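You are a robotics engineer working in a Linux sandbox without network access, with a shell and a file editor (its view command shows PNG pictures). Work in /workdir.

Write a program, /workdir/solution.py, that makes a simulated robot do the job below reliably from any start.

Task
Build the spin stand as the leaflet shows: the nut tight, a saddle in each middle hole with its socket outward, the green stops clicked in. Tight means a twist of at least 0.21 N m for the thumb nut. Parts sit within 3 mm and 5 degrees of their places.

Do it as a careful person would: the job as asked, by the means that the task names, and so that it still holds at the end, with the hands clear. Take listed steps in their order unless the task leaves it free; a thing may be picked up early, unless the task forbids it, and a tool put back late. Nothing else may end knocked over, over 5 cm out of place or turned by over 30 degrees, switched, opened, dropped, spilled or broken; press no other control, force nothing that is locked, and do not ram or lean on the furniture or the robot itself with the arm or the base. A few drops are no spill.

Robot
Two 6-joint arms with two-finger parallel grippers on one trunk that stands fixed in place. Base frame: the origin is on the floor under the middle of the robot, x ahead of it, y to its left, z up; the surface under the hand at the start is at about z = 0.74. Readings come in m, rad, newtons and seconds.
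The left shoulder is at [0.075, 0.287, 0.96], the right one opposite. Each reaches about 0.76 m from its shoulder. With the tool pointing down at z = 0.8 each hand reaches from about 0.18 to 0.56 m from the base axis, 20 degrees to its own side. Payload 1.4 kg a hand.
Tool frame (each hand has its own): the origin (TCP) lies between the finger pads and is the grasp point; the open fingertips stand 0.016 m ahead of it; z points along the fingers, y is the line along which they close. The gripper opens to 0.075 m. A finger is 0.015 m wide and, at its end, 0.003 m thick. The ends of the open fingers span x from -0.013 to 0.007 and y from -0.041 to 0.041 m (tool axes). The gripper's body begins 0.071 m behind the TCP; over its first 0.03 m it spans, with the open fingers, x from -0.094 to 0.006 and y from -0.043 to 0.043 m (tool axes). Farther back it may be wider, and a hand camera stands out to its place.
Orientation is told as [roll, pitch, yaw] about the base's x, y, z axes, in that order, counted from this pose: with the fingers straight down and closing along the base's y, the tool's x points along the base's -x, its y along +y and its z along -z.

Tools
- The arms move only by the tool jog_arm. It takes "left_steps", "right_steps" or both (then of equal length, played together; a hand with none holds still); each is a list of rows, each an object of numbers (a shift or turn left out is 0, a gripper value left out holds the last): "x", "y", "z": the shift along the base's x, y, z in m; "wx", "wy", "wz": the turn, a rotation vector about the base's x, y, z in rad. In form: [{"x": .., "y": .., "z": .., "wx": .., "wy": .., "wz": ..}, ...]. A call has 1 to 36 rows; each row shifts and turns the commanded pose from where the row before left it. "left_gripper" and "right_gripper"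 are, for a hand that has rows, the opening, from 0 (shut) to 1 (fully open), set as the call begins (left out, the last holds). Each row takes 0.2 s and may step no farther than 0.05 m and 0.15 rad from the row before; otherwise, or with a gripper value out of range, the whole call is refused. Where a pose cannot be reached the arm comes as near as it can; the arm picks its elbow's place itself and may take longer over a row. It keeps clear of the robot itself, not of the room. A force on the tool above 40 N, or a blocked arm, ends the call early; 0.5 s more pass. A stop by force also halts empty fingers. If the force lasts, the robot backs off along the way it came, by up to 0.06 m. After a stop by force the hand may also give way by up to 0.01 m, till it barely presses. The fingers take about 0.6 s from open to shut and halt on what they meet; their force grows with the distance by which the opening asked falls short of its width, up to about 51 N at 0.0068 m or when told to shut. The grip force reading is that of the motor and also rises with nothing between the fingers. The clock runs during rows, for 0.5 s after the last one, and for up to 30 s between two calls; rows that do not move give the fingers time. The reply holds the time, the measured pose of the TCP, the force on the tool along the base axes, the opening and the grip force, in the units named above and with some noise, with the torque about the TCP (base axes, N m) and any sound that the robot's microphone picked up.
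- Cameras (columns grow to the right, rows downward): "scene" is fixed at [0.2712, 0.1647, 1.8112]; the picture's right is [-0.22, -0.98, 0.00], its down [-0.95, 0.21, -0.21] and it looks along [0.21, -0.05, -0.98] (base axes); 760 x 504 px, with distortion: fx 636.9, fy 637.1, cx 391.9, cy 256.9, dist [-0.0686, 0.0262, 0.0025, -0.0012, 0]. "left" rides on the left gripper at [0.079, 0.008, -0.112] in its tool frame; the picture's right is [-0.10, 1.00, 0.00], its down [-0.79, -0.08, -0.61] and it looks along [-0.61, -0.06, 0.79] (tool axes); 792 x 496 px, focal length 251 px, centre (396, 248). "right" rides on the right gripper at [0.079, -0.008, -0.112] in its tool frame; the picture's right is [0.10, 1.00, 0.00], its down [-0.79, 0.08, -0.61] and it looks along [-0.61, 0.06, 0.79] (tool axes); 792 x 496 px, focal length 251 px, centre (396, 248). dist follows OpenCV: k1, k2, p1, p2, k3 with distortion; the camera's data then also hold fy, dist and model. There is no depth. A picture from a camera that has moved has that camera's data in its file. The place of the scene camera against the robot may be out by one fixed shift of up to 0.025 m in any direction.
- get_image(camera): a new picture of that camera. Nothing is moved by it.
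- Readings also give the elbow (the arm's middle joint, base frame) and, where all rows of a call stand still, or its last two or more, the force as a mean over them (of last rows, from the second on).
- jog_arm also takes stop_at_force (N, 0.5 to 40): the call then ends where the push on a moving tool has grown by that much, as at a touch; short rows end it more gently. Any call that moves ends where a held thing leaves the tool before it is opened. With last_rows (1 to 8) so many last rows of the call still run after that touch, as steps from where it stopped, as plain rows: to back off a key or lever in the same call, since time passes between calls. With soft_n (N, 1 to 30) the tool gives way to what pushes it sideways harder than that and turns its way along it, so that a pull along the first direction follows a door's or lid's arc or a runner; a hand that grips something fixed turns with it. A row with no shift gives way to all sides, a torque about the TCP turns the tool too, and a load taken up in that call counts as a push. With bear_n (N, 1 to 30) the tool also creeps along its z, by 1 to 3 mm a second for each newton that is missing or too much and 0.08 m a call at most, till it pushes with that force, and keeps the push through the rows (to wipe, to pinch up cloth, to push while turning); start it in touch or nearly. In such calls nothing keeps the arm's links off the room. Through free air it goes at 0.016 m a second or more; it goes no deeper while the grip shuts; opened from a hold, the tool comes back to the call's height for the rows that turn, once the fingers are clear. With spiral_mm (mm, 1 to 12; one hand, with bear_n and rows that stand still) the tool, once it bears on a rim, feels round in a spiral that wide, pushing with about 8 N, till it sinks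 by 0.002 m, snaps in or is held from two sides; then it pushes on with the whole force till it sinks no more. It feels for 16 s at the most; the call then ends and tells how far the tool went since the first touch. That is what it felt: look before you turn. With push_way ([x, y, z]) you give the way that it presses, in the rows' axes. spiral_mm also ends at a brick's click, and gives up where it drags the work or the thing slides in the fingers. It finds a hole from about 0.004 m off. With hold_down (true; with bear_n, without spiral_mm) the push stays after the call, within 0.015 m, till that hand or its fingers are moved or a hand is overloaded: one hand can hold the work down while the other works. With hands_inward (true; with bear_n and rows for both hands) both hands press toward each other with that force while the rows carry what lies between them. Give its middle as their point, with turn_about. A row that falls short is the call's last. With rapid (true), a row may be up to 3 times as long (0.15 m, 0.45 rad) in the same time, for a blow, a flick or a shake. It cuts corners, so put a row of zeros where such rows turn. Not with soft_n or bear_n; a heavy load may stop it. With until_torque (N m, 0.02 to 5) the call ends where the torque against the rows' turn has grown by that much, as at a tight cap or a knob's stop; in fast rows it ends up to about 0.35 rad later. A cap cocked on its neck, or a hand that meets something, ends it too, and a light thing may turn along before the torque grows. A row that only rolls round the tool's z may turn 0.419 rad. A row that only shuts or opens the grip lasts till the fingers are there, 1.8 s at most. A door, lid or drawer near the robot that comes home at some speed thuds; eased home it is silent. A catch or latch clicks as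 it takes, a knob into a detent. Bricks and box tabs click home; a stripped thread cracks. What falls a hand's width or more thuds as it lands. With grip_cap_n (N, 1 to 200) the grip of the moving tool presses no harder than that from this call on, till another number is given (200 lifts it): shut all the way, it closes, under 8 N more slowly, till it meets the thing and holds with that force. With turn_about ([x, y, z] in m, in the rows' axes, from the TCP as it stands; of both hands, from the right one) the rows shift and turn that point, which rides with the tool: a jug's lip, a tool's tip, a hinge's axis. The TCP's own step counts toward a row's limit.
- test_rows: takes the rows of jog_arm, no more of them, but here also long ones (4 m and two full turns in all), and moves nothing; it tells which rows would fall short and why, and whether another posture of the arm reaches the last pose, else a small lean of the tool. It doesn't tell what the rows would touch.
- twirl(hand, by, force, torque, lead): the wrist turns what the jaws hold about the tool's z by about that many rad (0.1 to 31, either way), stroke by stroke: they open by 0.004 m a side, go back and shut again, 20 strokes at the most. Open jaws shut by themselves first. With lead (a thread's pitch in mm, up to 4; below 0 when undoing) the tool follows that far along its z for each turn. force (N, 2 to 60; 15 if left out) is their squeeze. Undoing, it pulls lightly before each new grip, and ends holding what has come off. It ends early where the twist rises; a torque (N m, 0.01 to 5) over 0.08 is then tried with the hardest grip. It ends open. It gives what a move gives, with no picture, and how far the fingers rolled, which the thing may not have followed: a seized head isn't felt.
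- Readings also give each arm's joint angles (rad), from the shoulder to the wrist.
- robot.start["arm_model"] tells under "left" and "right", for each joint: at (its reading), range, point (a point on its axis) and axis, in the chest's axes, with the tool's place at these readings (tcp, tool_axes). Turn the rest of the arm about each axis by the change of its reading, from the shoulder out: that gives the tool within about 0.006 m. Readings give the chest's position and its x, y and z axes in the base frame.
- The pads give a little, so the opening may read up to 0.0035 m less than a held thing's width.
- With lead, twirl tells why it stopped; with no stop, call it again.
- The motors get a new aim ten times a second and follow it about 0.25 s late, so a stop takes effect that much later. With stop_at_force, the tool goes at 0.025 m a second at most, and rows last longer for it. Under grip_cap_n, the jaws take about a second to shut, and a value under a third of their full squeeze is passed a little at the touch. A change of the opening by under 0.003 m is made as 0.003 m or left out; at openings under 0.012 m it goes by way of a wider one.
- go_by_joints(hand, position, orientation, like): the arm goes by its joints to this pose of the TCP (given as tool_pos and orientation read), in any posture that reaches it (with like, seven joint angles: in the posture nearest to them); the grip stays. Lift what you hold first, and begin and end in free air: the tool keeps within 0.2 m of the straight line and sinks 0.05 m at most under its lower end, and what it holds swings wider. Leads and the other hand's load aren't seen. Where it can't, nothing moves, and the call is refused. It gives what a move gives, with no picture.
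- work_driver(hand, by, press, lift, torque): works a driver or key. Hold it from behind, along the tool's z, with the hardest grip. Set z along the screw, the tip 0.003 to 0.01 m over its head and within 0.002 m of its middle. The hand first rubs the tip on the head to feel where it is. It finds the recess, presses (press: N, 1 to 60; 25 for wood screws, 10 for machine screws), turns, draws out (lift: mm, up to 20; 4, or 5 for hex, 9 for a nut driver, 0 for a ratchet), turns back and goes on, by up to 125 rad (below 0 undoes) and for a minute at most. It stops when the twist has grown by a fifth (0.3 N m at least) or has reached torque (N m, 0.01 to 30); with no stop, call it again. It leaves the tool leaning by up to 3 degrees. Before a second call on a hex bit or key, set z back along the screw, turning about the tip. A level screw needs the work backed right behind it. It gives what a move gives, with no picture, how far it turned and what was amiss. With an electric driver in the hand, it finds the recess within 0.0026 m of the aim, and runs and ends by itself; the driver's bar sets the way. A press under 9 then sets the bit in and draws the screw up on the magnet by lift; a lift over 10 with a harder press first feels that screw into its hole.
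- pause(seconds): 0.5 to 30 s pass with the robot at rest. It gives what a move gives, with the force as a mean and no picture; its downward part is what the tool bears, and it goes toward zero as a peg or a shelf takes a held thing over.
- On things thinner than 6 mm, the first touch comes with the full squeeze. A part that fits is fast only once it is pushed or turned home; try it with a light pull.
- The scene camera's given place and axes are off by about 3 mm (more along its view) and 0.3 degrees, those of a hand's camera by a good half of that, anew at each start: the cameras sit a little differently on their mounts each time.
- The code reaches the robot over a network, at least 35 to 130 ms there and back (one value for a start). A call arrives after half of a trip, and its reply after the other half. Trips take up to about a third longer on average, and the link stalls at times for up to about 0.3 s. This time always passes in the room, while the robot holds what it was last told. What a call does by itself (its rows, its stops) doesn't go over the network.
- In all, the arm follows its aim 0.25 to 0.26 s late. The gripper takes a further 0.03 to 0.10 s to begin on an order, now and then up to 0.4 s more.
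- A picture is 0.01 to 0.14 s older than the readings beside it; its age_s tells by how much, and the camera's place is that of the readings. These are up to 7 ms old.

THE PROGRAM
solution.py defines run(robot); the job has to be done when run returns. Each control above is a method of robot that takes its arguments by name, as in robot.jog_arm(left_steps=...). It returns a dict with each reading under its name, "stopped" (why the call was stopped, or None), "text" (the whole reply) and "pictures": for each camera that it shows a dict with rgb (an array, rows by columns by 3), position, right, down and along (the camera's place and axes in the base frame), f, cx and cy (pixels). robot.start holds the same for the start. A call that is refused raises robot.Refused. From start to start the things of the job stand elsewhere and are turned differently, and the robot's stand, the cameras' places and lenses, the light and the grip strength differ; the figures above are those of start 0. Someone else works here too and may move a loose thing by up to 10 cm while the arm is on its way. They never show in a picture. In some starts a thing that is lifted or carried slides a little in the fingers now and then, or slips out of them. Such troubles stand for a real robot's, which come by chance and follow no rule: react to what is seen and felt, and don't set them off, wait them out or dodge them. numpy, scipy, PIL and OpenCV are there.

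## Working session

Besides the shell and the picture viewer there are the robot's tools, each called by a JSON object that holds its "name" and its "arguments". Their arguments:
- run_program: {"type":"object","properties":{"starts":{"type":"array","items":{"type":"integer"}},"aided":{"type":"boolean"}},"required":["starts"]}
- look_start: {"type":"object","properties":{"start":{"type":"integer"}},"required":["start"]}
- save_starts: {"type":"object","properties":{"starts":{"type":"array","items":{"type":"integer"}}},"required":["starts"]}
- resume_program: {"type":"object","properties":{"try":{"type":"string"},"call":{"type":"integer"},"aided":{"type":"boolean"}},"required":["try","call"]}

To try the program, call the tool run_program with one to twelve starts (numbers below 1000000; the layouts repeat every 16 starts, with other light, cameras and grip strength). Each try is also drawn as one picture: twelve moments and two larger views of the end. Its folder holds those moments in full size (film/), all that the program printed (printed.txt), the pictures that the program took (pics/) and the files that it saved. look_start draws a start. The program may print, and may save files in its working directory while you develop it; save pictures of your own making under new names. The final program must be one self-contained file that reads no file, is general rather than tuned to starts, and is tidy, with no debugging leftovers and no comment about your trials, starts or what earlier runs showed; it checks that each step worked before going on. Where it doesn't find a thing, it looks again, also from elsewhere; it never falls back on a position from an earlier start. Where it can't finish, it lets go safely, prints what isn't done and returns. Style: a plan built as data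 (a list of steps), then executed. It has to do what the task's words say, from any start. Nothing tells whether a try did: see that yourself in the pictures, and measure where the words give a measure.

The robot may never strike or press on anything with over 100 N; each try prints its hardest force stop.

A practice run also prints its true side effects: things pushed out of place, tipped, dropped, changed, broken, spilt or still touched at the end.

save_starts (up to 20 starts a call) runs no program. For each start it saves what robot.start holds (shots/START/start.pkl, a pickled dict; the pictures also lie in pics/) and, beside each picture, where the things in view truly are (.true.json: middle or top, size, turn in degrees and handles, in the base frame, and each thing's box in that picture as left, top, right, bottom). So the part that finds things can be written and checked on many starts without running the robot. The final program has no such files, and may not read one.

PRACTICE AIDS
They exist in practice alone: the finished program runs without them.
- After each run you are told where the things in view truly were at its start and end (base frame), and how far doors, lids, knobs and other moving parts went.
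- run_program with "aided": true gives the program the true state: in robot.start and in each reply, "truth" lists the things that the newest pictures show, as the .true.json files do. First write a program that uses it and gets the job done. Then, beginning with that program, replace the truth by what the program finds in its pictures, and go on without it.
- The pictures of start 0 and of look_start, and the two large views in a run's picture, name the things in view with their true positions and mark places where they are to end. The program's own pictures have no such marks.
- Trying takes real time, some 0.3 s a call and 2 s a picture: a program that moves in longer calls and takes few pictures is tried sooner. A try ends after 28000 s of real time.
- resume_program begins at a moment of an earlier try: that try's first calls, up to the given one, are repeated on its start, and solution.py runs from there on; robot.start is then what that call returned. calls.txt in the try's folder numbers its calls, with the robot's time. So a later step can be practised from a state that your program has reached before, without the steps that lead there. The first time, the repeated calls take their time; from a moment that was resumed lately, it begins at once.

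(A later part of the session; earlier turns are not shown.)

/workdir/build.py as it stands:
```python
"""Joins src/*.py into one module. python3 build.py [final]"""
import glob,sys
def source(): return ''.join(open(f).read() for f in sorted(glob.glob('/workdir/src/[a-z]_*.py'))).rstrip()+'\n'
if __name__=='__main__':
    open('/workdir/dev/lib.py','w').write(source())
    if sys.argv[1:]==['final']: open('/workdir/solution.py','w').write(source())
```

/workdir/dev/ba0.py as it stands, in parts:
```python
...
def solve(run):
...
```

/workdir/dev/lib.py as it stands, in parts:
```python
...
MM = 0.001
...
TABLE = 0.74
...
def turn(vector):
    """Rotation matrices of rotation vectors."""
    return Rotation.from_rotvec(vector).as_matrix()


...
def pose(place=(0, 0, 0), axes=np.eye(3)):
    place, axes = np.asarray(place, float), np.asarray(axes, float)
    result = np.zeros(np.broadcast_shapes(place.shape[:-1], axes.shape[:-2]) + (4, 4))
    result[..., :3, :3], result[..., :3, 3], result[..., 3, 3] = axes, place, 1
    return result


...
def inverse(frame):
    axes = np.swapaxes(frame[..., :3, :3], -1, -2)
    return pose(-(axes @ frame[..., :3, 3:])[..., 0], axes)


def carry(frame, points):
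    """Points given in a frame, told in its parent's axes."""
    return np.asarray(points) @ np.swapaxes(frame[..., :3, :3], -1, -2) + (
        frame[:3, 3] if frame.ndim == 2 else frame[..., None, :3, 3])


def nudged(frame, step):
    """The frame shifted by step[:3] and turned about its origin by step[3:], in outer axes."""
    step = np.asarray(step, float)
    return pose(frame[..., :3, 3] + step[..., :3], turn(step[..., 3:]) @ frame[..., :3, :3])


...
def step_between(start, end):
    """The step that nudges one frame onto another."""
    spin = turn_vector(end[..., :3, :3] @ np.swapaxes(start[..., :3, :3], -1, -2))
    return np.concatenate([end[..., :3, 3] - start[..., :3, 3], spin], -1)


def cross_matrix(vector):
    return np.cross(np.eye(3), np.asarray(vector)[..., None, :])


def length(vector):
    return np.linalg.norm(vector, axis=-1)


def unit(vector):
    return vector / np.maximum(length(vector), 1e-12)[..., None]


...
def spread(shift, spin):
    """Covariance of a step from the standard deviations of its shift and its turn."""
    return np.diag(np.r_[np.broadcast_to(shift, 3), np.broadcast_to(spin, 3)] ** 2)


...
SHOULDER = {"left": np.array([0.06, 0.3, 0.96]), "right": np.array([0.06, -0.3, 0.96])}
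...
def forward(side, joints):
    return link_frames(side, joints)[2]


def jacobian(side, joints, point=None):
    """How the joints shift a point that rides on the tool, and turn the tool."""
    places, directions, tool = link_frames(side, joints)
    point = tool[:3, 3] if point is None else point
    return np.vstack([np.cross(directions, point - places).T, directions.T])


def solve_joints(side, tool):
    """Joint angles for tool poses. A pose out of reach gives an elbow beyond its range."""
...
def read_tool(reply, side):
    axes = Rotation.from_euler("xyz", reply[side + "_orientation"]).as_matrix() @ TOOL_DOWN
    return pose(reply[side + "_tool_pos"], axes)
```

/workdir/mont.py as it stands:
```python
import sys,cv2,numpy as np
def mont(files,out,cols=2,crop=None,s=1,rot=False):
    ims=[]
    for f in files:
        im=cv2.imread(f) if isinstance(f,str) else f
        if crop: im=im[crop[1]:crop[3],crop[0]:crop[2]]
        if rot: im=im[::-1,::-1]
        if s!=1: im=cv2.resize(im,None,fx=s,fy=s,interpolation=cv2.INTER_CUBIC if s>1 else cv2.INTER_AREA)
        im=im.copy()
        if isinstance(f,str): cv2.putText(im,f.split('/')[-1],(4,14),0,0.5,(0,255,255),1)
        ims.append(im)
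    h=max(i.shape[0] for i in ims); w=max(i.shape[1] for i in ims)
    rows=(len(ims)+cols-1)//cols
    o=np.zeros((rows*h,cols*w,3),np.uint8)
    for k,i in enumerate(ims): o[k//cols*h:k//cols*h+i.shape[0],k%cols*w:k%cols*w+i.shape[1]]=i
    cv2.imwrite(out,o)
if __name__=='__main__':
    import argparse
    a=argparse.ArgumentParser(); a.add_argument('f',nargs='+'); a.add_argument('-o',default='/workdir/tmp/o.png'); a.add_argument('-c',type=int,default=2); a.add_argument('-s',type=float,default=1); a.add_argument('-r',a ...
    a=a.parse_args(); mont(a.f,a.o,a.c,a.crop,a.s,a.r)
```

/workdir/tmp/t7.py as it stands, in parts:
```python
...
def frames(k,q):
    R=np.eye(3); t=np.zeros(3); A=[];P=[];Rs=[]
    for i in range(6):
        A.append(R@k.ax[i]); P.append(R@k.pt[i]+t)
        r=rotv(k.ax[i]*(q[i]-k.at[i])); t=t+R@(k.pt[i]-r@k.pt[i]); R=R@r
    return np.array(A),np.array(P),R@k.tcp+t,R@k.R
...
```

```bash
cd /workdir && cat > src/c_views.py <<'E'
# ---------------------------------------------------------------- pictures

class View:
    """A picture with its camera. pose starts as the told one and is put right later."""

    def __init__(self, picture, side=None):
        self.rgb, self.side = picture["rgb"], side
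        self.focal = np.array([picture["f"], picture.get("fy", picture["f"])])
        self.centre = np.array([picture["cx"], picture["cy"]]) - 0.5
        self.lens = picture.get("dist")
        axes = np.array([picture["right"], picture["down"], picture["along"]]).T
        self.told = self.pose = pose(picture["position"], Rotation.from_matrix(axes).as_matrix())
        self.size = np.array(self.rgb.shape[1::-1])
        self.hidden = np.zeros(self.rgb.shape[:2], np.uint8)

    @property
    def place(self):
        return self.pose[:3, 3]

    def distort(self, slopes):
        if self.lens is None:
            return slopes
        k1, k2, p1, p2, k3 = self.lens
        x, y = slopes[..., 0], slopes[..., 1]
        r = x * x + y * y
        grow = 1 + r * (k1 + r * (k2 + r * k3))
        return np.stack([x * grow + 2 * p1 * x * y + p2 * (r + 2 * x * x),
                         y * grow + p1 * (r + 2 * y * y) + 2 * p2 * x * y], -1)

    def pixels(self, points):
        local = (np.asarray(points) - self.place) @ self.pose[:3, :3]
        slopes = local[..., :2] / np.maximum(local[..., 2:], 1e-3)
        return self.distort(slopes) * self.focal + self.centre

    def slopes(self, pixels):
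        slopes = seen = (np.asarray(pixels) - self.centre) / self.focal
        for _ in range(0 if self.lens is None else 5):
            slopes = slopes + seen - self.distort(slopes)
        return slopes

    def on_level(self, pixels, height=TABLE):
        return meet_level(self.pose, self.slopes(pixels), height)[0]

    def shows(self, pixels, border=2):
        """Whether pixels lie in the picture and aren't behind the camera's own gripper."""
        inside = ((pixels >= border) & (pixels < self.size - 1 - border)).all(-1)
        spot = np.clip(pixels + 0.5, 0, self.size - 1).astype(int)
        return inside & (self.hidden[spot[..., 1], spot[..., 0]] == 0)

    def tones(self, blur):
        """Logarithms of red over green, of blue over green, and of green."""
        logs = cv2.log(cv2.GaussianBlur(self.rgb.astype(np.float32), (0, 0), blur) + 6)
        return logs[..., 0] - logs[..., 1], logs[..., 2] - logs[..., 1], logs[..., 1].copy()


def meet_level(camera, slopes, height=TABLE):
    """Where a camera's rays meet a level plane, and at which depth."""
    axes = camera[..., None, :3, :] if camera.ndim > 2 else camera[:3]
    rays = axes[..., 0] * slopes[..., :1] + axes[..., 1] * slopes[..., 1:] + axes[..., 2]
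    depth = (height - axes[..., 2, 3]) / np.minimum(rays[..., 2], -1e-3)
    return axes[..., 3] + rays * depth[..., None], depth


def projection(camera, points):
    """Slopes of points, their derivatives by the points, and their depths."""
    local = (points - camera[:3, 3]) @ camera[:3, :3]
    depth = np.maximum(local[:, 2], 1e-3)
    slopes = local[:, :2] / depth[:, None]
    by_point = (camera[:3, :2].T - slopes[..., None] * camera[:3, 2]) / depth[:, None, None]
    return slopes, by_point, local[:, 2]


def by_step(by_point, levers):
    """Derivatives by a step of the frame that carries the points at these levers."""
    return np.concatenate([by_point, -by_point @ cross_matrix(levers)], -1)


def over_table(points):
    return (points[..., 0] > 0.19) & (points[..., 0] < 0.9) & (np.abs(points[..., 1]) < 0.72)


def masked_blur(values, weights, width):
    return cv2.GaussianBlur(values * weights, (0, 0), width) / (cv2.GaussianBlur(weights, (0, 0), width) + 1e-6)


def find_speckles(view):
    """The table's blue, violet and green speckles: pixels and their uncertainty.

    Also notes the table's tone in the view, against which colours are judged.
    """
    tones = view.tones(1.0 if view.side else 0.8)
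    coarse = [tone[2::4, 2::4] for tone in tones]
    grid = np.stack(np.meshgrid(np.arange(2, view.size[0], 4), np.arange(2, view.size[1], 4)), -1)
    likely = over_table(view.on_level(grid)) & (coarse[0] > 0) & (coarse[1] < -0.1) & (coarse[2] > 3.6)
    if likely.sum() < 200:
        view.table_tone = np.array([0.15, -0.3, 4.9])
        return np.zeros((0, 2)), np.zeros(0)
    middle = np.array([np.median(tone[likely]) for tone in coarse])
    for _ in range(3):
        away = np.hypot(coarse[0] - middle[0], coarse[1] - middle[1])
        close = likely & (away <= max(0.1, away[likely].min()))
        middle = np.array([coarse[0][close].mean(), coarse[1][close].mean(), np.median(coarse[2][close])])
    view.table_tone = middle
    bare = ((away < 0.13) & (coarse[2] > middle[2] - 1)).astype(np.float32)
    bare *= np.hypot(*(tone - masked_blur(tone, bare, 4) for tone in coarse[:2])) < 0.06

    def enlarge(values):
        return cv2.resize(values, tuple(view.size), interpolation=cv2.INTER_LINEAR)

    red, blue, light = (tone - enlarge(masked_blur(small, bare, width))
                        for tone, small, width in zip(tones, coarse, (3, 3, 2)))
    noise = 1.48 * np.median(np.abs(blue[2::4, 2::4][bare > 0]))
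    least = max(0.05, 4 * noise)
    foreign = (blue < -0.13) | (light < -0.75) | (light > 0.3) | (enlarge(cv2.GaussianBlur(bare, (0, 0), 3)) < 0.35)
    foreign = cv2.dilate(foreign.astype(np.uint8) | view.hidden, np.ones((5, 5), np.uint8))
    tint = np.maximum(np.maximum(blue + 0.3 * red, 0.7 * blue - 0.8 * red), 0)
    tint -= cv2.blur(cv2.morphologyEx(tint, cv2.MORPH_OPEN, np.ones((15, 15), np.uint8)), (7, 7))
    tops = cv2.dilate(tint, np.ones((9, 9), np.uint8))
    count, labels, boxes, _ = cv2.connectedComponentsWithStats(
        ((tint > 0.45 * tops) & (tops > least)).astype(np.uint8), connectivity=4)
    rows, columns = np.nonzero(labels)
    label, value = labels[rows, columns], tint[rows, columns]
    peak, top = np.zeros((2, count), np.float32)
    np.maximum.at(peak, label, value)
    np.maximum.at(top, label, tops[rows, columns])
    weight = np.maximum(value - 0.45 * peak[label], 0)

    def mean(values):
        return np.bincount(label, weight * values, count) / (np.bincount(label, weight, count) + 1e-9)

    pixels = np.stack([mean(columns), mean(rows)], -1)
    radius = np.sqrt(np.maximum(mean(columns ** 2.0 + rows ** 2.0) - (pixels ** 2).sum(-1), 0))
    good = ((np.bincount(label, foreign[rows, columns], count) == 0) & (peak > 1.3 * least)
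            & (peak >= 0.999 * top) & (boxes[:, 4] >= 4) & (boxes[:, 4] < 1200)
            & (boxes[:, :2] > 1).all(-1) & (boxes[:, :2] + boxes[:, 2:4] < view.size - 1).all(-1)
            & over_table(view.on_level(pixels)))
    return pixels[good], 0.35 + 0.1 * radius[good]


E
cat > src/d_mapping.py <<'E'
# ---------------------------------------------------------------- where the hands truly are

class ArmErrors:
    """What lies between an arm's readings and its true pose, learnt from its pictures.

    The errors are a shift (3) and a tilt (2) of the shoulder and an offset of each joint (6).
    """
    FIRST = np.array([0.012, 0.012, 0.003, 0.008, 0.025, 0.02, 0.02, 0.02, 0.05, 0.05, 0.05])
    DRIFT = np.array([0, 0, 0, 0, 0, 0.001, 0.001, 0.0015, 0.003, 0.003, 0.003])
    PLAY = spread(0.4 * MM, 0.0015)

    def __init__(self, side, told_eye):
        self.side, self.told_eye, self.eye = side, told_eye, told_eye
        self.values, self.doubt = np.zeros(11), np.diag(self.FIRST ** 2)
        self.last_joints = None

    def stand(self):
        tilt = turn(np.r_[self.values[3:5], 0])
        return pose(SHOULDER[self.side] + self.values[:3] - tilt @ SHOULDER[self.side], tilt)

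    def tool(self, joints):
        return self.stand() @ forward(self.side, joints + self.values[5:])

    def joints(self, tool):
        return solve_joints(self.side, inverse(self.stand()) @ tool) - self.values[5:]

    def joints_of(self, view):
        return solve_joints(self.side, view.told @ inverse(self.told_eye))

    def camera(self, joints):
        """The camera's pose and its derivatives by the errors."""
        camera = self.tool(joints) @ self.eye
        by_stand = np.eye(6)
        by_stand[:3, 3:] = -cross_matrix(camera[:3, 3] - SHOULDER[self.side])
        by_joints = jacobian(self.side, joints + self.values[5:], carry(inverse(self.stand()), camera[:3, 3]))
        return camera, np.hstack([by_stand[:, :5], by_joints])

    def expect(self, joints):
        """The camera's likely pose and its covariance after a move to these readings."""
        way = 0 if self.last_joints is None else length(joints - self.last_joints)
        self.doubt = self.doubt + np.diag(self.DRIFT ** 2) * (min(way, 2) + 0.05)
        self.last_joints = joints
        camera, slope = self.camera(joints)
        return camera, slope @ self.doubt @ slope.T + self.PLAY

    def learn(self, joints, found, firmness):
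        """Takes in a camera pose that was found from expect() and evidence of that firmness."""
        start, slope = self.values, self.camera(joints)[1]
        expected = slope @ self.doubt @ slope.T + self.PLAY
        for _ in range(3):
            camera, slope = self.camera(joints)
            gain = self.doubt @ slope.T @ np.linalg.inv(slope @ self.doubt @ slope.T + self.PLAY)
            self.values = start + gain @ (step_between(camera, found) + slope @ (self.values - start))
        left = np.linalg.inv(np.linalg.inv(expected) + firmness)
        self.doubt = self.doubt - gain @ (expected - left) @ gain.T


class SpeckleMap:
    """The table's speckles in the base frame, on which the pictures are placed."""

    def __init__(self, scene):
        self.spots = scene.on_level(self.prepare(scene))
        self.blur = 1.5 * MM

    @staticmethod
    def prepare(view):
        pixels, noise = find_speckles(view)
        view.marks, view.noise = view.slopes(pixels), noise / view.focal[0]
        return pixels

    def match(self, view, camera):
        """For each speckle of the view the nearest one of the map, with errors and derivatives."""
        slopes, by_point, depth = projection(camera, self.spots)
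        slopes[depth < 0.03] = 1e3
        nearest = cKDTree(slopes).query(view.marks)[1]
        by_camera = -by_step(by_point[nearest], self.spots[nearest] - camera[:3, 3])
        return nearest, view.marks - slopes[nearest], by_camera, by_point[nearest], depth[nearest]

    def settle(self, view, expected, doubt, step, widths):
        """Draws a camera pose onto the map. Gives a score, the pose, its firmness and the hits."""
        prior = np.linalg.inv(doubt)
        for width in widths:
            _, error, slope, _, depth = self.match(view, nudged(expected, step))
            noise = width * np.hypot(view.noise, self.blur / np.maximum(depth, 0.03))
            miss = length(error) / noise
            weight = 1 / (noise * (1 + (miss / 2.5) ** 2)) ** 2
            firmness = np.einsum("n,nia,nib->ab", weight, slope, slope)
            pull = np.einsum("n,nia,ni->a", weight, slope, error) - prior @ step
            step = step + np.linalg.solve(firmness + prior, pull)
        score = np.exp(-0.25 * miss ** 2).sum() - 0.1 * step @ prior @ step
        return score, nudged(expected, step), firmness, int((miss < 2.5).sum())

    def search(self, view, expected, doubt):
        """Tries many camera poses round the expected one and settles the likeliest."""
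        steps = np.random.default_rng(0).multivariate_normal(np.zeros(6), doubt, 3000)
        ground, depth = meet_level(nudged(expected, steps), view.marks[:70])
        away = cKDTree(self.spots).query(ground, distance_upper_bound=0.03)[0]
        scores = np.exp(-0.5 * (away / (0.02 * depth)) ** 2).sum(-1)
        return max((self.settle(view, expected, doubt, step, (3, 2.5, 2, 1.5, 1, 1, 1))
                    for step in steps[np.argsort(-scores)[:20]]), key=lambda result: result[0])

    def place(self, view, errors):
        """Finds a hand picture's true pose and lets the arm's errors learn from it."""
        view.joints = errors.joints_of(view)
        view.pose, doubt = errors.expect(view.joints)
        self.prepare(view)
        view.hits, view.doubt = 0, doubt
        if len(view.marks) < 4:
            return
        wanted = max(5, 0.4 * len(view.marks))
        result = self.settle(view, view.pose, doubt, np.zeros(6), (6, 4, 2.5, 1.5, 1, 1))
        if result[3] < wanted or np.trace(doubt[3:, 3:]) > 0.02 ** 2:
            result = max(result, self.search(view, view.pose, 1.5 * doubt), key=lambda found: found[0])
        if result[3] >= max(5, 0.15 * len(view.marks)):
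            _, view.pose, firmness, view.hits = result
            view.doubt = np.linalg.inv(np.linalg.inv(doubt) + firmness)
            errors.learn(view.joints, view.pose, firmness)

    def adjust(self, views, errors):
        """One step of a joint least-squares fit of the views, the arms' errors and the map."""
        first = {side: 6 * len(views) + 11 * index for index, side in enumerate(errors)}
        size = 6 * len(views) + 11 * len(errors)
        normal = np.diag(np.r_[np.zeros(size), np.full(2 * len(self.spots), 1e3)])
        pull, seen = np.zeros(len(normal)), np.zeros(len(self.spots))

        def add(columns, slope, error):
            np.add.at(normal, (columns[:, :, None], columns[:, None]), np.swapaxes(slope, 1, 2) @ slope)
            np.add.at(pull, columns, np.einsum("nia,ni->na", slope, error))

        for index, view in enumerate(views):
            own = 6 * index + np.arange(6)
            spot, error, by_camera, by_point, depth = self.match(view, view.pose)
            miss = length(error) / np.hypot(view.noise, self.blur / np.maximum(depth, 0.03))
            weight = (miss < 3) / view.noise / np.sqrt(1 + (miss / 1.5) ** 2)
            view.known = miss < 3
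            np.add.at(seen, spot[view.known], 1)
            add(np.c_[np.tile(own, (len(spot), 1)), size + 2 * spot, size + 2 * spot + 1],
                np.concatenate([by_camera, by_point[..., :2]], -1) * weight[:, None, None], error * weight[:, None])
            if view.side:
                camera, slope = errors[view.side].camera(view.joints)
                scale = 1 / np.repeat([0.8 * MM, 0.003], 3)
                add(np.r_[own, first[view.side] + np.arange(11)][None], (np.c_[np.eye(6), -slope] * scale[:, None])[None],
                    (step_between(view.pose, camera) * scale)[None])
            else:
                scale = 1 / np.repeat([15 * MM, 0.006], 3)
                add(own[None], np.diag(scale)[None], (step_between(view.pose, view.told) * scale)[None])
        for side, arm in errors.items():
            add(first[side] + np.arange(11)[None], np.diag(1 / arm.FIRST)[None], (-arm.values / arm.FIRST)[None])
        change = np.linalg.solve(normal, pull)
        for index, view in enumerate(views):
            view.pose = nudged(view.pose, change[6 * index:6 * index + 6])
        for side, arm in errors.items():
            arm.values = arm.values + change[first[side]:first[side] + 11]
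        self.spots[:, :2] += change[size:].reshape(-1, 2)
        return seen

    def add_spots(self, views):
        """Adds the speckles that the hand pictures show and the map lacks."""
        found = [meet_level(view.pose, view.marks[~view.known]) for view in views if view.side]
        points = np.vstack([points[depth < 0.45] for points, depth in found])
        tree, used, new = cKDTree(points), np.zeros(len(points), bool), []
        for point in points:
            group = [index for index in tree.query_ball_point(point, 2.5 * MM) if not used[index]]
            if len(group) > 1:
                used[group] = True
                new.append(points[group].mean(0))
        self.spots = np.vstack([self.spots] + new)

    def refine(self, views, errors):
        """Makes the rough map of the scene camera a fine one, from placed hand pictures."""
        for blur in (1.5, 1.0, 0.5, 0.3):
            self.blur = blur * MM
            self.adjust(views, errors)
            seen = self.adjust(views, errors)
            self.spots = self.spots[seen >= (1 if blur > 0.5 else 2)]
            if blur > 0.3:
                self.add_spots(views)
        self.blur = 0.25 * MM


E
python3 build.py; cat > tmp/t1.py <<'E'
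import os; os.environ['OMP_NUM_THREADS']='1'
import sys,time; sys.path.insert(0,'/workdir/dev')
from lib import *
import pickle
np.set_printoptions(precision=4,suppress=True,linewidth=200)
def load(run,off=0.0,nb=8,fs=1):
    log=pickle.load(open(f'/workdir/runs/{run}/log.pkl','rb')); st=log[0][2]
    err={h:ArmErrors(h,inverse(read_tool(st,h))@View(st['pictures'][h]).told) for h in ['left','right']}
    V=[View(r['pictures'][kw['camera']],None if kw['camera']=='scene' else kw['camera']) for n,kw,r in log if n=='get_image']
    for v in V[1:]: v.centre=v.centre+off; v.focal=v.focal*fs
    t=time.time()
    M=SpeckleMap(V[0]); n0=len(M.spots)
    S=[]
    for h in err:
        W=[v for v in V if v.side==h]; S+=W[::len(W)//nb][:nb]
    for v in S: M.place(v,err[v.side])
    print(run,n0,[(v.hits,len(v.marks)) for v in S],round(time.time()-t,1))
    M.refine([V[0]]+[v for v in S if v.hits],err)
    rms=[]
    for v in S:
        e=length(M.match(v,v.pose)[1])*v.focal[0]; rms+=list(e[v.known])
    print(len(M.spots),len(rms),'rms',np.sqrt(np.mean(np.square(rms))).round(3),np.median(rms).round(3),'scene',step_between(V[0].told,V[0].pose),round(time.time()-t,1))
    for h in err: print(err[h].values)
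    return V,M,err
if __name__=='__main__':
  for run in ['004_start0','004_start1','004_start2','004_start12']:
    V,M,err=load(run)
    D=[];t=time.time()
    for v in V[1:]:
        e=err[v.side]; p=e.camera(e.joints_of(v))[0]; M.place(v,e); D.append(np.r_[step_between(p,v.pose),np.sqrt(np.diag(v.doubt))])
    print([v.hits for v in V[1:]],(time.time()-t)/len(V)); print(np.std(D,0)[:6],np.median(D,0)[6:])
  for off,fs in [(.5,1),(-.5,1),(0,1.005),(0,.995)]: print(off,fs); load('004_start2',off,fs=fs)
E
python3 tmp/t1.py
```

```text
004_start0 140 [(45, 53), (16, 25), (26, 33), (23, 32), (38, 45), (37, 46), (23, 27), (17, 23), (36, 44), (8, 39), (0, 84), (0, 60), (0, 40), (0, 45), (0, 49), (0, 46)] 1.8/workdir/dev/lib.py:404: RuntimeWarning: covariance is not symmetric positive-semidefinite.
  steps = np.random.default_rng(0).multivariate_normal(np.zeros(6), doubt, 3000)
Traceback (most recent call last):
  File "/workdir/tmp/t1.py", line 27, in <module>
    V,M,err=load(run)
            ~~~~^^^^^
  File "/workdir/tmp/t1.py", line 21, in load
    e=length(M.match(v,v.pose)[1])*v.focal[0]; rms+=list(e[v.known])
                                                           ^^^^^^^
AttributeError: 'View' object has no attribute 'known'
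```

```bash
cd /workdir && python3 - <<'E'
import re
p='src/d_mapping.py'; s=open(p).read()
s=s.replace('''    PLAY = spread(0.4 * MM, 0.0015)
''','')
s=s.replace('''        self.last_joints = None
''','''        self.play, self.last_joints = spread(1.5 * MM, 0.006), None
''')
s=s.replace('self.PLAY','self.play')
old=s[s.index('        start, slope = self.values, self.camera(joints)[1]'):s.index('class SpeckleMap')]
new='''        start = self.values
        for _ in range(3):
            camera, slope = self.camera(joints)
            expected = slope @ self.doubt @ slope.T + self.play
            gain = self.doubt @ slope.T @ np.linalg.inv(expected)
            self.values = start + gain @ (step_between(camera, found) + slope @ (self.values - start))
        doubt = self.doubt - gain @ (expected - np.linalg.inv(np.linalg.inv(expected) + firmness)) @ gain.T
        self.doubt = (doubt + doubt.T) / 2


'''
s=s.replace(old,new)
s=s.replace('''        self.blur = 0.25 * MM
''','''        self.blur = 0.25 * MM
        for arm in errors.values():
            arm.play = spread(0.4 * MM, 0.0015)
''')
open(p,'w').write(s)
E
sed -i 's/    for v in S:\n        e=/XX/' tmp/t1.py; sed -i 's/^    for v in S:$/    for v in [v for v in S if v.hits]:/' tmp/t1.py; python3 build.py; python3 tmp/t1.py
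```

```text
004_start0 140 [(45, 53), (18, 25), (27, 34), (23, 32), (38, 45), (37, 46), (23, 27), (17, 23), (36, 44), (33, 39), (68, 95), (46, 59), (31, 40), (36, 45), (39, 49), (38, 46)] 1.1
156 643 rms 0.355 0.145 scene [ 0.0005  0.0048 -0.0167 -0.006   0.0027  0.0004] 1.3
[ 0.0018  0.0005 -0.0014  0.0009 -0.0133 -0.0101  0.0128  0.0077  0.0118  0.0042  0.0328]
[ 0.01   -0.0041 -0.0019 -0.0048 -0.0098 -0.0018  0.0076  0.0022  0.0622  0.0157 -0.0115]
[42, 36, 61, 58, 26, 37, 33, 45, 26, 17, 80, 88, 82, 79, 31, 57, 49, 47, 69, 48, 39, 38, 40, 42, 43, 41, 42, 44, 41, 43, 47, 44, 42, 42, 45, 43, 40, 41, 44, 43, 41, 42, 45, 40, 42, 45, 46, 12, 20, 40, 29, 27, 27, 25, 43, 37, 44, 17, 26, 38, 20, 33, 34, 14, 79, 14, 34, 51] 0.039469853691432785
[0.0008 0.0008 0.0005 0.0031 0.0041 0.0035] [0.0003 0.0002 0.0002 0.0006 0.0009 0.0003]
004_start1 120 [(36, 48), (49, 65), (16, 20), (13, 30), (39, 46), (14, 27), (38, 46), (14, 28), (20, 30), (51, 75), (16, 22), (35, 53), (33, 48), (27, 47), (26, 47), (26, 42)] 1.1
140 643 rms 0.259 0.119 scene [ 0.0075  0.001  -0.0208 -0.0036 -0.0002 -0.0015] 1.3
[-0.0127 -0.001  -0.0021  0.0037 -0.0041  0.0086 -0.0232  0.0208 -0.072  -0.0265  0.0061]
[ 0.0078  0.0012 -0.0013  0.0036 -0.0337 -0.0054  0.0334  0.0107  0.0264 -0.0268 -0.0288]
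[30, 74, 56, 72, 28, 71, 64, 54, 33, 38, 22, 29, 27, 42, 27, 51, 53, 33, 74, 21, 47, 51, 43, 44, 40, 45, 42, 43, 43, 44, 44, 43, 45, 44, 43, 40, 45, 45, 41, 43, 41, 42, 41, 41, 43, 45, 48, 37, 62, 34, 18, 56, 27, 30, 46, 19, 26, 52, 45, 43, 21, 20, 55, 23, 50, 45, 44, 56] 0.02647217805834784
[0.0012 0.0012 0.0008 0.0031 0.0044 0.0031] [0.0003 0.0002 0.0003 0.0006 0.001  0.0004]
004_start2 125 [(29, 53), (46, 55), (37, 58), (56, 65), (51, 61), (51, 88), (34, 48), (54, 60), (28, 38), (25, 41), (23, 32), (51, 70), (48, 64), (32, 51), (34, 52), (34, 53)] 0.8
165 818 rms 0.265 0.123 scene [-0.0027 -0.0005 -0.0101  0.0018  0.0015  0.    ] 0.9
[ 0.0084  0.0002 -0.0006  0.0016 -0.0147 -0.0086  0.0108 -0.0049  0.0375  0.03   -0.0383]
[ 0.0074 -0.0066  0.001  -0.0028 -0.0115 -0.0017  0.0266 -0.0167  0.0136  0.0087 -0.103 ]
[38, 46, 39, 27, 45, 38, 34, 20, 50, 31, 32, 22, 34, 49, 39, 67, 30, 21, 57, 81, 58, 49, 45, 47, 44, 45, 43, 48, 45, 46, 47, 47, 46, 47, 46, 48, 44, 47, 40, 44, 47, 46, 44, 46, 46, 47, 48, 94, 50, 21, 50, 28, 63, 45, 60, 29, 74, 41, 41, 57, 59, 33, 49, 71, 35, 35, 59, 60] 0.026195004366446232
[0.0011 0.0008 0.0007 0.0028 0.004  0.003 ] [0.0002 0.0002 0.0002 0.0005 0.001  0.0003]
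004_start12 129 [(29, 35), (41, 53), (39, 55), (29, 40), (62, 81), (42, 60), (27, 34), (40, 54), (42, 64), (28, 33), (50, 67), (27, 33), (70, 98), (39, 55), (38, 60), (42, 61)] 0.7
169 833 rms 0.345 0.119 scene [ 0.0003 -0.0016 -0.0078 -0.0012  0.0062 -0.0011] 0.8
[-0.0032  0.0044  0.0022  0.0023 -0.0222  0.0076  0.0201  0.0106 -0.0163 -0.0359 -0.0702]
[ 0.0206  0.0055 -0.0028 -0.0031 -0.0127 -0.0015  0.0153  0.0052  0.0833 -0.0006  0.062 ]
[64, 80, 49, 53, 32, 31, 52, 29, 68, 43, 61, 29, 25, 0, 53, 31, 50, 37, 36, 23, 93, 39, 47, 53, 50, 52, 56, 50, 49, 53, 57, 53, 49, 52, 58, 55, 46, 52, 49, 51, 51, 51, 56, 52, 53, 50, 35, 39, 51, 24, 51, 44, 35, 49, 79, 22, 55, 34, 32, 29, 49, 38, 20, 35, 62, 37, 24, 25] 0.025794526805048405
[0.0008 0.0008 0.0007 0.0037 0.0044 0.0031] [0.0003 0.0002 0.0002 0.0006 0.0009 0.0004]
0.5 1
004_start2 125 [(29, 53), (46, 55), (37, 58), (56, 65), (51, 61), (51, 88), (34, 48), (54, 60), (28, 38), (25, 41), (23, 32), (51, 70), (48, 64), (32, 51), (34, 52), (34, 53)] 0.7
165 818 rms 0.27 0.132 scene [-0.0025 -0.0015 -0.0095  0.0028  0.0019 -0.    ] 1.0
[ 0.0084  0.0008 -0.0004  0.0018 -0.0154 -0.0091  0.0117 -0.0062  0.0376  0.0301 -0.0376]
[ 0.0074 -0.0067  0.0009 -0.0036 -0.0101 -0.0008  0.0236 -0.0161  0.0132  0.0087 -0.1039]
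-0.5 1
004_start2 125 [(29, 53), (46, 55), (37, 58), (56, 65), (51, 61), (51, 88), (34, 48), (54, 60), (28, 38), (25, 41), (23, 32), (51, 70), (48, 64), (32, 51), (34, 52), (34, 53)] 1.2
166 820 rms 0.277 0.134 scene [-0.0029  0.0004 -0.0106  0.001   0.0012  0.    ] 1.4
[ 0.0084 -0.0003 -0.0009  0.0014 -0.0141 -0.0081  0.01   -0.0037  0.0374  0.0299 -0.0389]
[ 0.0075 -0.0065  0.001  -0.002  -0.0128 -0.0027  0.0295 -0.0172  0.0139  0.0087 -0.102 ]
0 1.005
004_start2 125 [(29, 53), (46, 55), (37, 58), (56, 65), (51, 61), (51, 88), (34, 48), (54, 60), (28, 38), (25, 41), (23, 32), (51, 70), (48, 64), (32, 51), (35, 52), (34, 53)] 1.1
165 817 rms 0.281 0.141 scene [-0.0012 -0.0007 -0.0134  0.0016  0.0024 -0.0001] 1.4
[ 0.008   0.0002 -0.001   0.0019 -0.0157 -0.0088  0.0085 -0.0029  0.0376  0.0293 -0.0382]
[ 0.0078 -0.0065  0.0003 -0.0018 -0.0119 -0.0008  0.0225 -0.0118  0.0131  0.0085 -0.1034]
0 0.995
004_start2 125 [(29, 53), (46, 55), (37, 58), (56, 65), (51, 61), (51, 88), (34, 48), (54, 60), (28, 38), (25, 41), (23, 32), (51, 70), (48, 64), (32, 51), (33, 52), (34, 53)] 1.0
166 820 rms 0.279 0.144 scene [-0.0044 -0.0005 -0.0068  0.0022  0.0005  0.0001] 1.3
[ 0.0089  0.0003 -0.0002  0.0015 -0.0138 -0.0084  0.013  -0.0066  0.0372  0.0307 -0.0383]
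[ 0.007  -0.0066  0.0016 -0.0037 -0.0112 -0.0029  0.0308 -0.0217  0.0141  0.009  -0.1024]
```

```bash
cd /workdir && cat > src/e_shapes.py <<'E'
# ---------------------------------------------------------------- shapes

class Solid:
    """A convex piece of one colour: its planes, and its edges with the normals on their two sides."""

    def __init__(self, corners, colour=None):
        self.corners, self.colour = np.asarray(corners, float), colour
        hull = ConvexHull(self.corners)
        self.planes = np.unique(hull.equations.round(7), axis=0)
        normals, edges = hull.equations[:, :3], []
        for facet, (indices, neighbours) in enumerate(zip(hull.simplices, hull.neighbors)):
            for corner, other in enumerate(neighbours):
                if other > facet and normals[facet] @ normals[other] < 0.99999:
                    edges.append([*self.corners[np.delete(indices, corner)], normals[facet], normals[other]])
        self.edges = np.array(edges)
        self.middle = (self.corners.min(0) + self.corners.max(0)) / 2
        self.radius = length(self.corners - self.middle).max()

    def distance(self, points):
        """A lower bound on the distance of points; below zero inside."""
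        return (points @ self.planes[:, :3].T + self.planes[:, 3]).max(-1)

    def blocks(self, eye, points):
        """Whether the piece stands between an eye and points."""
        at_eye = self.planes[:, :3] @ eye + self.planes[:, 3]
        rise = at_eye - (points @ self.planes[:, :3].T + self.planes[:, 3])
        crossing = at_eye / np.where(np.abs(rise) < 1e-12, 1e-12, rise)
        enter = np.where(rise > -1e-12, crossing, 0).max(-1)
        return np.maximum(enter, 0) < np.where(rise < -1e-12, crossing, 1).min(-1, initial=1)


def circle(radius, height, sides=32, middle=(0, 0)):
    angles = np.arange(sides) * 2 * np.pi / sides
    return np.c_[radius * np.cos(angles) + middle[0], radius * np.sin(angles) + middle[1],
                 np.full(sides, height)] * MM


def lathe(colour, *profile, sides=32):
    """A round piece through (radius, height) pairs in mm."""
    return Solid(np.vstack([circle(radius, height, sides) for radius, height in profile]), colour)


def box(colour, xs, ys, zs):
    return Solid(np.array(list(itertools.product(xs, ys, zs))) * MM, colour)


def hole(colour, radius, height, middle=(0, 0), facing=Z):
    """The rim of a hole in a level face, as edges."""
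    rim = circle(radius, height, 24, middle)
    after = np.roll(rim, -1, 0)
    return colour, np.stack([rim, after, np.tile(facing, (24, 1)), unit(rim.mean(0) - (rim + after) / 2)], 1)


class Shape:
    """Solids and holes. A part's origin is the middle of its underside, with z up."""

    def __init__(self, solids, holes=()):
        self.solids = solids
        groups = [(solid.colour, solid.edges) for solid in solids if solid.colour] + list(holes)
        self.edges = np.vstack([edges for _, edges in groups] or [np.zeros((0, 4, 3))])
        self.colours = np.array([colour for colour, edges in groups for _ in edges])
        self.corners = np.vstack([solid.corners for solid in solids])
        self.middle = (self.corners.min(0) + self.corners.max(0)) / 2
        self.radius = length(self.corners - self.middle).max()

    def distance(self, frame, points):
        local = carry(inverse(frame), points)
        result = length(local - self.middle) - self.radius
        near = result < 0.03
        if near.any():
            result[near] = np.min([solid.distance(local[near]) for solid in self.solids], 0)
        return result

    def blocks(self, frame, eye, points):
        eye, points = carry(inverse(frame), eye), carry(inverse(frame), points)
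        rays, result = unit(points - eye), np.zeros(len(points), bool)
        for solid in self.solids:
            near = ~result & (length(np.cross(solid.middle - eye, rays)) < solid.radius)
            if near.any():
                result[near] = solid.blocks(eye, points[near])
        return result


E
cat > src/g_fitting.py <<'E'
# ---------------------------------------------------------------- fitting a shape to pictures

# Ranges of (red over green, blue over green, green), as logarithms against the table's tone.
COLOURS = {
    "yellow": [(0.0, 0.6), (-3.0, -0.7), (-1.8, 1.0)],
    "green": [(-3.0, -0.45), (-1.0, 0.6), (-2.2, 0.7)],
    "red": [(0.6, 3.5), (-0.6, 0.8), (-3.5, 0.0)],
    "blue": [(-3.0, -0.4), (0.35, 1.6), (-2.5, 0.3)],
    "black": [(-0.3, 0.1), (0.0, 0.6), (-3.5, -0.6)],
    "steel": [(-0.22, 0.03), (0.1, 0.5), (-1.3, 1.0)],
    "white": [(-0.22, 0.03), (0.1, 0.5), (-0.5, 1.2)],
    "brass": [(0.05, 0.6), (-1.6, -0.3), (-1.6, 0.7)],
    "wood": [(0.08, 0.5), (-0.9, -0.2), (-1.3, 0.4)],
}


def likeness(rgb, table_tone, ranges):
    """From 0 to 1: how well colours lie in their ranges."""
    logs = np.log(rgb + 6)
    tone = np.stack([logs[..., 0] - logs[..., 1], logs[..., 2] - logs[..., 1], logs[..., 1]], -1) - table_tone
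    outside = np.maximum(np.maximum(ranges[..., 0] - tone, tone - ranges[..., 1]), 0)
    return np.exp(-0.5 * ((outside / (0.08, 0.08, 0.25)) ** 2).sum(-1))


class Outline:
    """Points on a shape's visible edges in one view, and how edge-like the picture is across them."""
    STEP = 0.5

    def __init__(self, view, shape, frame, others, spacing):
        eye = carry(inverse(frame), view.place)
        start, end, first, second = shape.edges.transpose(1, 0, 2)
        fronts = [((eye - start) * normal).sum(-1) > 0 for normal in (first, second)]
        rim = fronts[0] != fronts[1]
        usable = rim | (fronts[0] & ((first * second).sum(-1) < 0.85))
        spans = np.minimum(length(view.pixels(carry(frame, end)) - view.pixels(carry(frame, start))), 900) * usable
        ends = np.cumsum(spans)
        marks = np.arange(0.5 * spacing, ends[-1], max(spacing, ends[-1] / 500))
        edge = np.searchsorted(ends, marks)
        part = (ends[edge] - marks) / spans[edge]
        along, outward = (end - start)[edge], unit(first + second)[edge]
        local = start[edge] + part[:, None] * along
        across = unit(np.cross(local - eye, along))
        across *= np.sign((across * outward).sum(-1) + 1e-9)[:, None]
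        points, lifted = carry(frame, local), carry(frame, local + 0.3 * MM * outward)
        seen = view.shows(view.pixels(points)) & ((points - view.place) @ view.pose[:3, 2] > 0.03)
        for other, where in [(shape, frame), *others]:
            seen[seen] = ~other.blocks(where, view.place, lifted[seen])
        self.view, self.edge, self.part, self.local = view, edge[seen], part[seen], local[seen]
        self.rim, self.ranges = rim[self.edge], np.array([COLOURS[name] for name in shape.colours[self.edge]])
        self.pixels = view.pixels(points[seen])
        tangent = unit(view.pixels(carry(frame, self.local + 1e-4 * unit(along[seen]))) - self.pixels)
        self.normals = tangent[:, ::-1] * (1, -1)
        aside = view.pixels(carry(frame, self.local + 1e-4 * across[seen])) - self.pixels
        self.normals *= np.sign((self.normals * aside).sum(-1))[:, None]

    def __len__(self):
        return len(self.local)

    def offsets(self, frame):
        """How far the points move outward if the shape stands at frame, and the derivatives."""
        points = carry(frame, self.local)
        by_point = np.einsum("ni,nij->nj", self.normals * self.view.focal, projection(self.view.pose, points)[1])
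        return (((self.view.pixels(points) - self.pixels) * self.normals).sum(-1),
                by_step(by_point[:, None], points - frame[:3, 3])[:, 0])

    def scan(self, reach):
        """Samples the picture across the points, up to reach pixels either way."""
        self.half = int(reach / self.STEP)
        across = np.arange(-self.half - 5, self.half + 6)[:, None] * self.STEP * self.normals[:, None]
        sideways = (self.normals[:, ::-1] * (1, -1))[:, None]
        lines = [(self.pixels[:, None] + across + aside * sideways).astype(np.float32) for aside in (-1, 0, 1)]
        colours = sum(cv2.remap(self.view.rgb, line, None, cv2.INTER_LINEAR, borderMode=cv2.BORDER_REPLICATE)
                      .astype(np.float32) for line in lines) / 3
        colours = (colours[:, :-2] + 2 * colours[:, 1:-1] + colours[:, 2:]) / 4
        self.jump = length(colours[:, 5:-3] - colours[:, 3:-5])
        level = length(colours[:, 4:-4]) + 60
        like = likeness(colours, self.view.table_tone, self.ranges[:, None])
        inner, outer = like[:, :-8], like[:, 8:]
        strength = 1 - np.exp(-(self.jump / level / 0.06) ** 2)
        peaks = (self.jump >= np.roll(self.jump, 1, 1)) & (self.jump > np.roll(self.jump, -1, 1))
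        peaks[:, [0, -1]] = False
        self.answer = (peaks * strength * (0.1 + 0.9 * inner) * self.view.shows(lines[1][:, 5:-5])
                       * np.where(self.rim[:, None], 1 - 0.6 * outer, 0.6 * outer)).astype(np.float32)

    def score(self, offsets, width):
        """The summed answers for columns of offsets, with the answers widened."""
        kernel = np.exp(-0.5 * (np.arange(-12, 13) / 4.0) ** 2)
        wide = self.answer.copy()
        for shift in range(1, int(3 * width / self.STEP) + 1):
            fade = np.interp(shift * self.STEP / width, np.arange(13) / 4.0, kernel[12:])
            wide[:, shift:] = np.maximum(wide[:, shift:], fade * self.answer[:, :-shift])
            wide[:, :-shift] = np.maximum(wide[:, :-shift], fade * self.answer[:, shift:])
        index = np.rint(offsets / self.STEP).astype(int) + self.half
        inside = (index >= 0) & (index <= 2 * self.half)
        return (np.take_along_axis(wide, np.clip(index, 0, 2 * self.half), 1) * inside).sum(0)

    def nearest(self, offsets, width):
        """For each point the likeliest edge near its offset: where it lies and how sure it is."""
        grid = np.arange(-self.half, self.half + 1) * self.STEP
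        rated = self.answer / (1 + ((grid - offsets[:, None]) / width) ** 2) ** 2
        rows, best = np.arange(len(self)), np.clip(rated.argmax(1), 1, 2 * self.half - 1)
        before, top, after = (self.jump[rows, best + shift] for shift in (-1, 0, 1))
        fine = np.clip(0.5 * (after - before) / np.maximum(2 * top - before - after, 1e-6), -0.5, 0.5)
        return grid[best] + fine * self.STEP, rated[rows, best]


@dataclass
class Fit:
    frame: np.ndarray
    doubt: np.ndarray
    quality: float = 0.0
    points: int = 0


def fit_shape(views, shape, frame, doubt, others=()):
    """The pose near frame at which a shape's edges fit the views best; doubt is frame's covariance."""
    values, vectors = np.linalg.eigh(doubt)
    root = vectors * np.sqrt(np.maximum(values, 0))
    state, result = np.zeros(6), Fit(frame, doubt)
    draws = np.random.default_rng(0).standard_normal((6, 1200))
    draws[:, 0] = 0
    for scope in (1.0, 0.35, 0.0):
        now = nudged(frame, root @ state)
        outlines = [line for line in (Outline(view, shape, now, others, 2.5) for view in views) if len(line) > 3]
        if not outlines:
            return Fit(frame, doubt)
        scores = -1.5 * ((state[:, None] + scope * draws) ** 2).sum(0)
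        for line in outlines:
            slope = line.offsets(now)[1] @ root * scope
            swing = np.percentile(length(slope), 80)
            line.scan(np.clip(3 + 2.5 * swing, 4, 40))
            line.width = np.clip(0.25 * swing, 0.8, 3.0)
            scores += line.score(slope @ draws, line.width) if scope else 0
        state = state + scope * draws[:, scores.argmax()]
        for widen in (2.0, 1.5, 1.0, 1.0):
            normal, pull, support = np.eye(6), -state, 0.0
            for line in outlines:
                offsets, slope = line.offsets(nudged(frame, root @ state))
                found, weight = line.nearest(offsets, widen * line.width * 1.3)
                slope = slope @ root
                normal = normal + slope.T @ (slope * weight[:, None]) / line.width ** 2
                pull = pull + slope.T @ (weight * (found - offsets)) / line.width ** 2
                support += np.minimum(weight / np.where(line.rim, 0.6, 0.4), 1).sum()
            state = state + np.linalg.solve(normal, pull)
        count = sum(map(len, outlines))
        result = Fit(nudged(frame, root @ state), root @ np.linalg.solve(normal, root.T), support / count, count)
    return result


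E
python3 build.py
cat > dev/tools.py <<'E'
import os; os.environ['OMP_NUM_THREADS']='1'; os.environ['OPENBLAS_NUM_THREADS']='1'
import sys,time,pickle,json; sys.path.insert(0,'/workdir/dev'); sys.path.insert(0,'/workdir')
from lib import *
from mont import mont
np.set_printoptions(precision=4,suppress=True,linewidth=200)
def overlay(view,items,zoom=4,pad=12,others=(),found=False,size=None,gam=0.8):
    """items: (shape,frame). Returns an upright zoomed crop with the outlines."""
    L=[Outline(view,s,f,[o for o in items if o[0] is not s]+list(others),1.5) for s,f in items]
    P=np.vstack([view.pixels(carry(f,s.corners)) for s,f in items])
    lo=np.clip(P.min(0)-pad,0,view.size-8).astype(int); hi=np.clip(P.max(0)+pad,lo+8,view.size).astype(int)
    if size: zoom=size/max(hi-lo)
    im=(255*(view.rgb[lo[1]:hi[1],lo[0]:hi[0],::-1]/255.)**gam).astype(np.uint8)
    im=cv2.resize(im,None,fx=zoom,fy=zoom,interpolation=cv2.INTER_CUBIC)
    for l in L:
        for p,r in zip(l.pixels,l.rim):
            q=((p-lo+0.5)*zoom-0.5).round().astype(int)
            if 0<=q[0]<im.shape[1] and 0<=q[1]<im.shape[0]: im[q[1]:q[1]+1+(zoom>5),q[0]:q[0]+1+(zoom>5)]=(255,0,255) if r else (255,255,0)
    return im[::-1,::-1].copy() if view.side else im
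def load004(run):
    log=pickle.load(open(f'/workdir/runs/{run}/log.pkl','rb')); st=log[0][2]
    err={h:ArmErrors(h,inverse(read_tool(st,h))@View(st['pictures'][h]).told) for h in ['left','right']}
    V=[View(r['pictures'][kw['camera']],None if kw['camera']=='scene' else kw['camera']) for n,kw,r in log if n=='get_image']
    M=SpeckleMap(V[0])
    for v in V[1:]: M.place(v,err[v.side])
    V=[V[0]]+[v for v in V[1:] if v.side and v.hits]
    M.refine(V,err)
    return V,M,err
def truth(start): return json.load(open(f'/workdir/shots/{start%16}/pics/000_scene.true.json'))['things']
E
cat > tmp/t2.py <<'E'
import sys; sys.path.insert(0,'/workdir/dev')
from tools import *
for run in ['004_start0','004_start1','004_start2','004_start12']:
    V,M,err=load004(run); print(run,step_between(V[0].told,V[0].pose),len(M.spots),len(V))
    pickle.dump((V,M,err),open(f'/workdir/tmp/v_{run}.pkl','wb'))
E
rm tmp/ba_*.pkl; python3 tmp/t2.py
```

```text
004_start0 [ 0.0015  0.004  -0.0146 -0.0051  0.003   0.0004] 209 69
004_start1 [ 0.0061  0.0019 -0.0154 -0.0036 -0.0007 -0.0021] 194 69
004_start2 [-0.0019 -0.0009 -0.0156  0.001   0.0015  0.0002] 210 69
004_start12 [ 0.0009 -0.0019 -0.0071 -0.0008  0.006  -0.0007] 220 69
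```

```bash
cd /workdir && cat > dev/meas.py <<'E'
from tools import *
def base_shape(R=75,h=10,R2=73,h2=12,rb=27,rb2=20,hb=20,rp=6,hp=70):
    return Shape([lathe('blue',(R,0),(R,h),(R2,h2),sides=64),lathe('blue',(rb,h2),(rb2,hb)),lathe('steel',(rp,hb),(rp,hp),sides=20)])
def blob(view,colour):
    m=likeness(cv2.GaussianBlur(view.rgb,(0,0),1).astype(np.float32),view.table_tone,np.array(COLOURS[colour]))>0.5
    n,lab,st,c=cv2.connectedComponentsWithStats(m.astype(np.uint8))
    P=view.on_level(c,0.75); ok=(P[:,0]>0.3)&(P[:,0]<0.7)&(np.abs(P[:,1])<0.3); ok[0]=False
    return P[np.argmax(st[:,4]*ok)]
def best_views(V,shape,frame,n,hid=True):
    sc=[]
    for v in V[1:]:
        o=Outline(v,shape,frame,[],2.0); px=v.pixels(carry(frame,shape.corners)); 
        sc.append(len(o)*v.shows(px).mean()**3)
    out=[]
    for i in np.argsort(sc)[::-1]:
        if all(length(V[i+1].place-w.place)>0.02 for w in out): out.append(V[i+1])
        if len(out)==n: break
    return out
def loadv(s):
    V,M,err=pickle.load(open(f'/workdir/tmp/v_004_start{s}.pkl','rb'))
    for h in ['left','right']:
        W=[v for v in V if v.side==h]
        g=np.percentile(np.array([v.rgb.max(-1) for v in W[::2]]),85,axis=0)
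        m=cv2.dilate((g<100).astype(np.uint8),np.ones((5,5),np.uint8)); m[:150]=0
        for v in W: v.hidden=m
    return V,M,err
def fit_params(make,par,free,items,dof,iters=5,reach=(6,5,4,3,3)):
    """items: list of [frame, views]; dof: list of step indices. Fits shape parameters and frames."""
    par=dict(par)
    for it in range(iters):
        S=make(**par); A=[];B=[];W=[]
        S2=[make(**{**par,k:par[k]+0.01}) for k in free]
        for i,(F,views) in enumerate(items):
            for v in views:
                o=Outline(v,S,F,[],2.0)
                if len(o)<5: continue
                o.scan(reach[it]); found,w=o.nearest(np.zeros(len(o)),reach[it]/3); J=o.offsets(F)[1]
                row=np.zeros((len(o),len(free)+len(dof)*len(items)))
                # map corners by nearest neighbour, since the hull's order may change
                tr=cKDTree(S.edges[:,:2].reshape(-1,3))
                for j,s2 in enumerate(S2):
                    E2=s2.edges[:,:2].reshape(-1,3); t2=cKDTree(E2)
                    a=E2[t2.query(S.edges[o.edge,0])[1]]-S.edges[o.edge,0]; b=E2[t2.query(S.edges[o.edge,1])[1]]-S.edges[o.edge,1]
                    d=(a+(b-a)*o.part[:,None])@F[:3,:3].T
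                    row[:,j]=(J[:,:3]*d).sum(1)/0.01
                row[:,len(free)+i*len(dof):len(free)+(i+1)*len(dof)]=J[:,dof]*MM
                A.append(row);B.append(found);W.append(w)
        A=np.vstack(A);B=np.concatenate(B);W=np.concatenate(W)
        H=A.T@(A*W[:,None])+0.05*np.eye(A.shape[1]); x=np.linalg.solve(H,A.T@(W*B))
        for j,k in enumerate(free): par[k]=par[k]+x[j]
        for i,item in enumerate(items):
            st=np.zeros(6); st[dof]=x[len(free)+i*len(dof):len(free)+(i+1)*len(dof)]*MM; item[0]=nudged(item[0],st)
    sd=np.sqrt(np.diag(np.linalg.inv(H)))
    print({k:(round(par[k],2),round(sd[j],2)) for j,k in enumerate(free)},'rms',np.sqrt((W*B*B).sum()/W.sum()).round(2),'w',W.mean().round(2))
    return {k:round(float(v),2) for k,v in par.items()}
E
cat > tmp/t2.py <<'E'
import sys; sys.path.insert(0,'/workdir/dev')
from meas import *
V,M,err=loadv(2)
S=base_shape(); p=blob(V[0],'blue'); p[2]=TABLE; F=pose(p)
W=best_views(V,S,F,6)
f=fit_shape(W,S,F,spread((5*MM,5*MM,0),0)); print(f.frame[:3,3],f.quality,f.points)
mont([overlay(v,[(S,f.frame)],size=520) for v in W],'/workdir/tmp/a.png',3)
E
python3 tmp/t2.py
```

```text
[0.4632 0.1631 0.74  ] 0.3343267178710134 2367
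```

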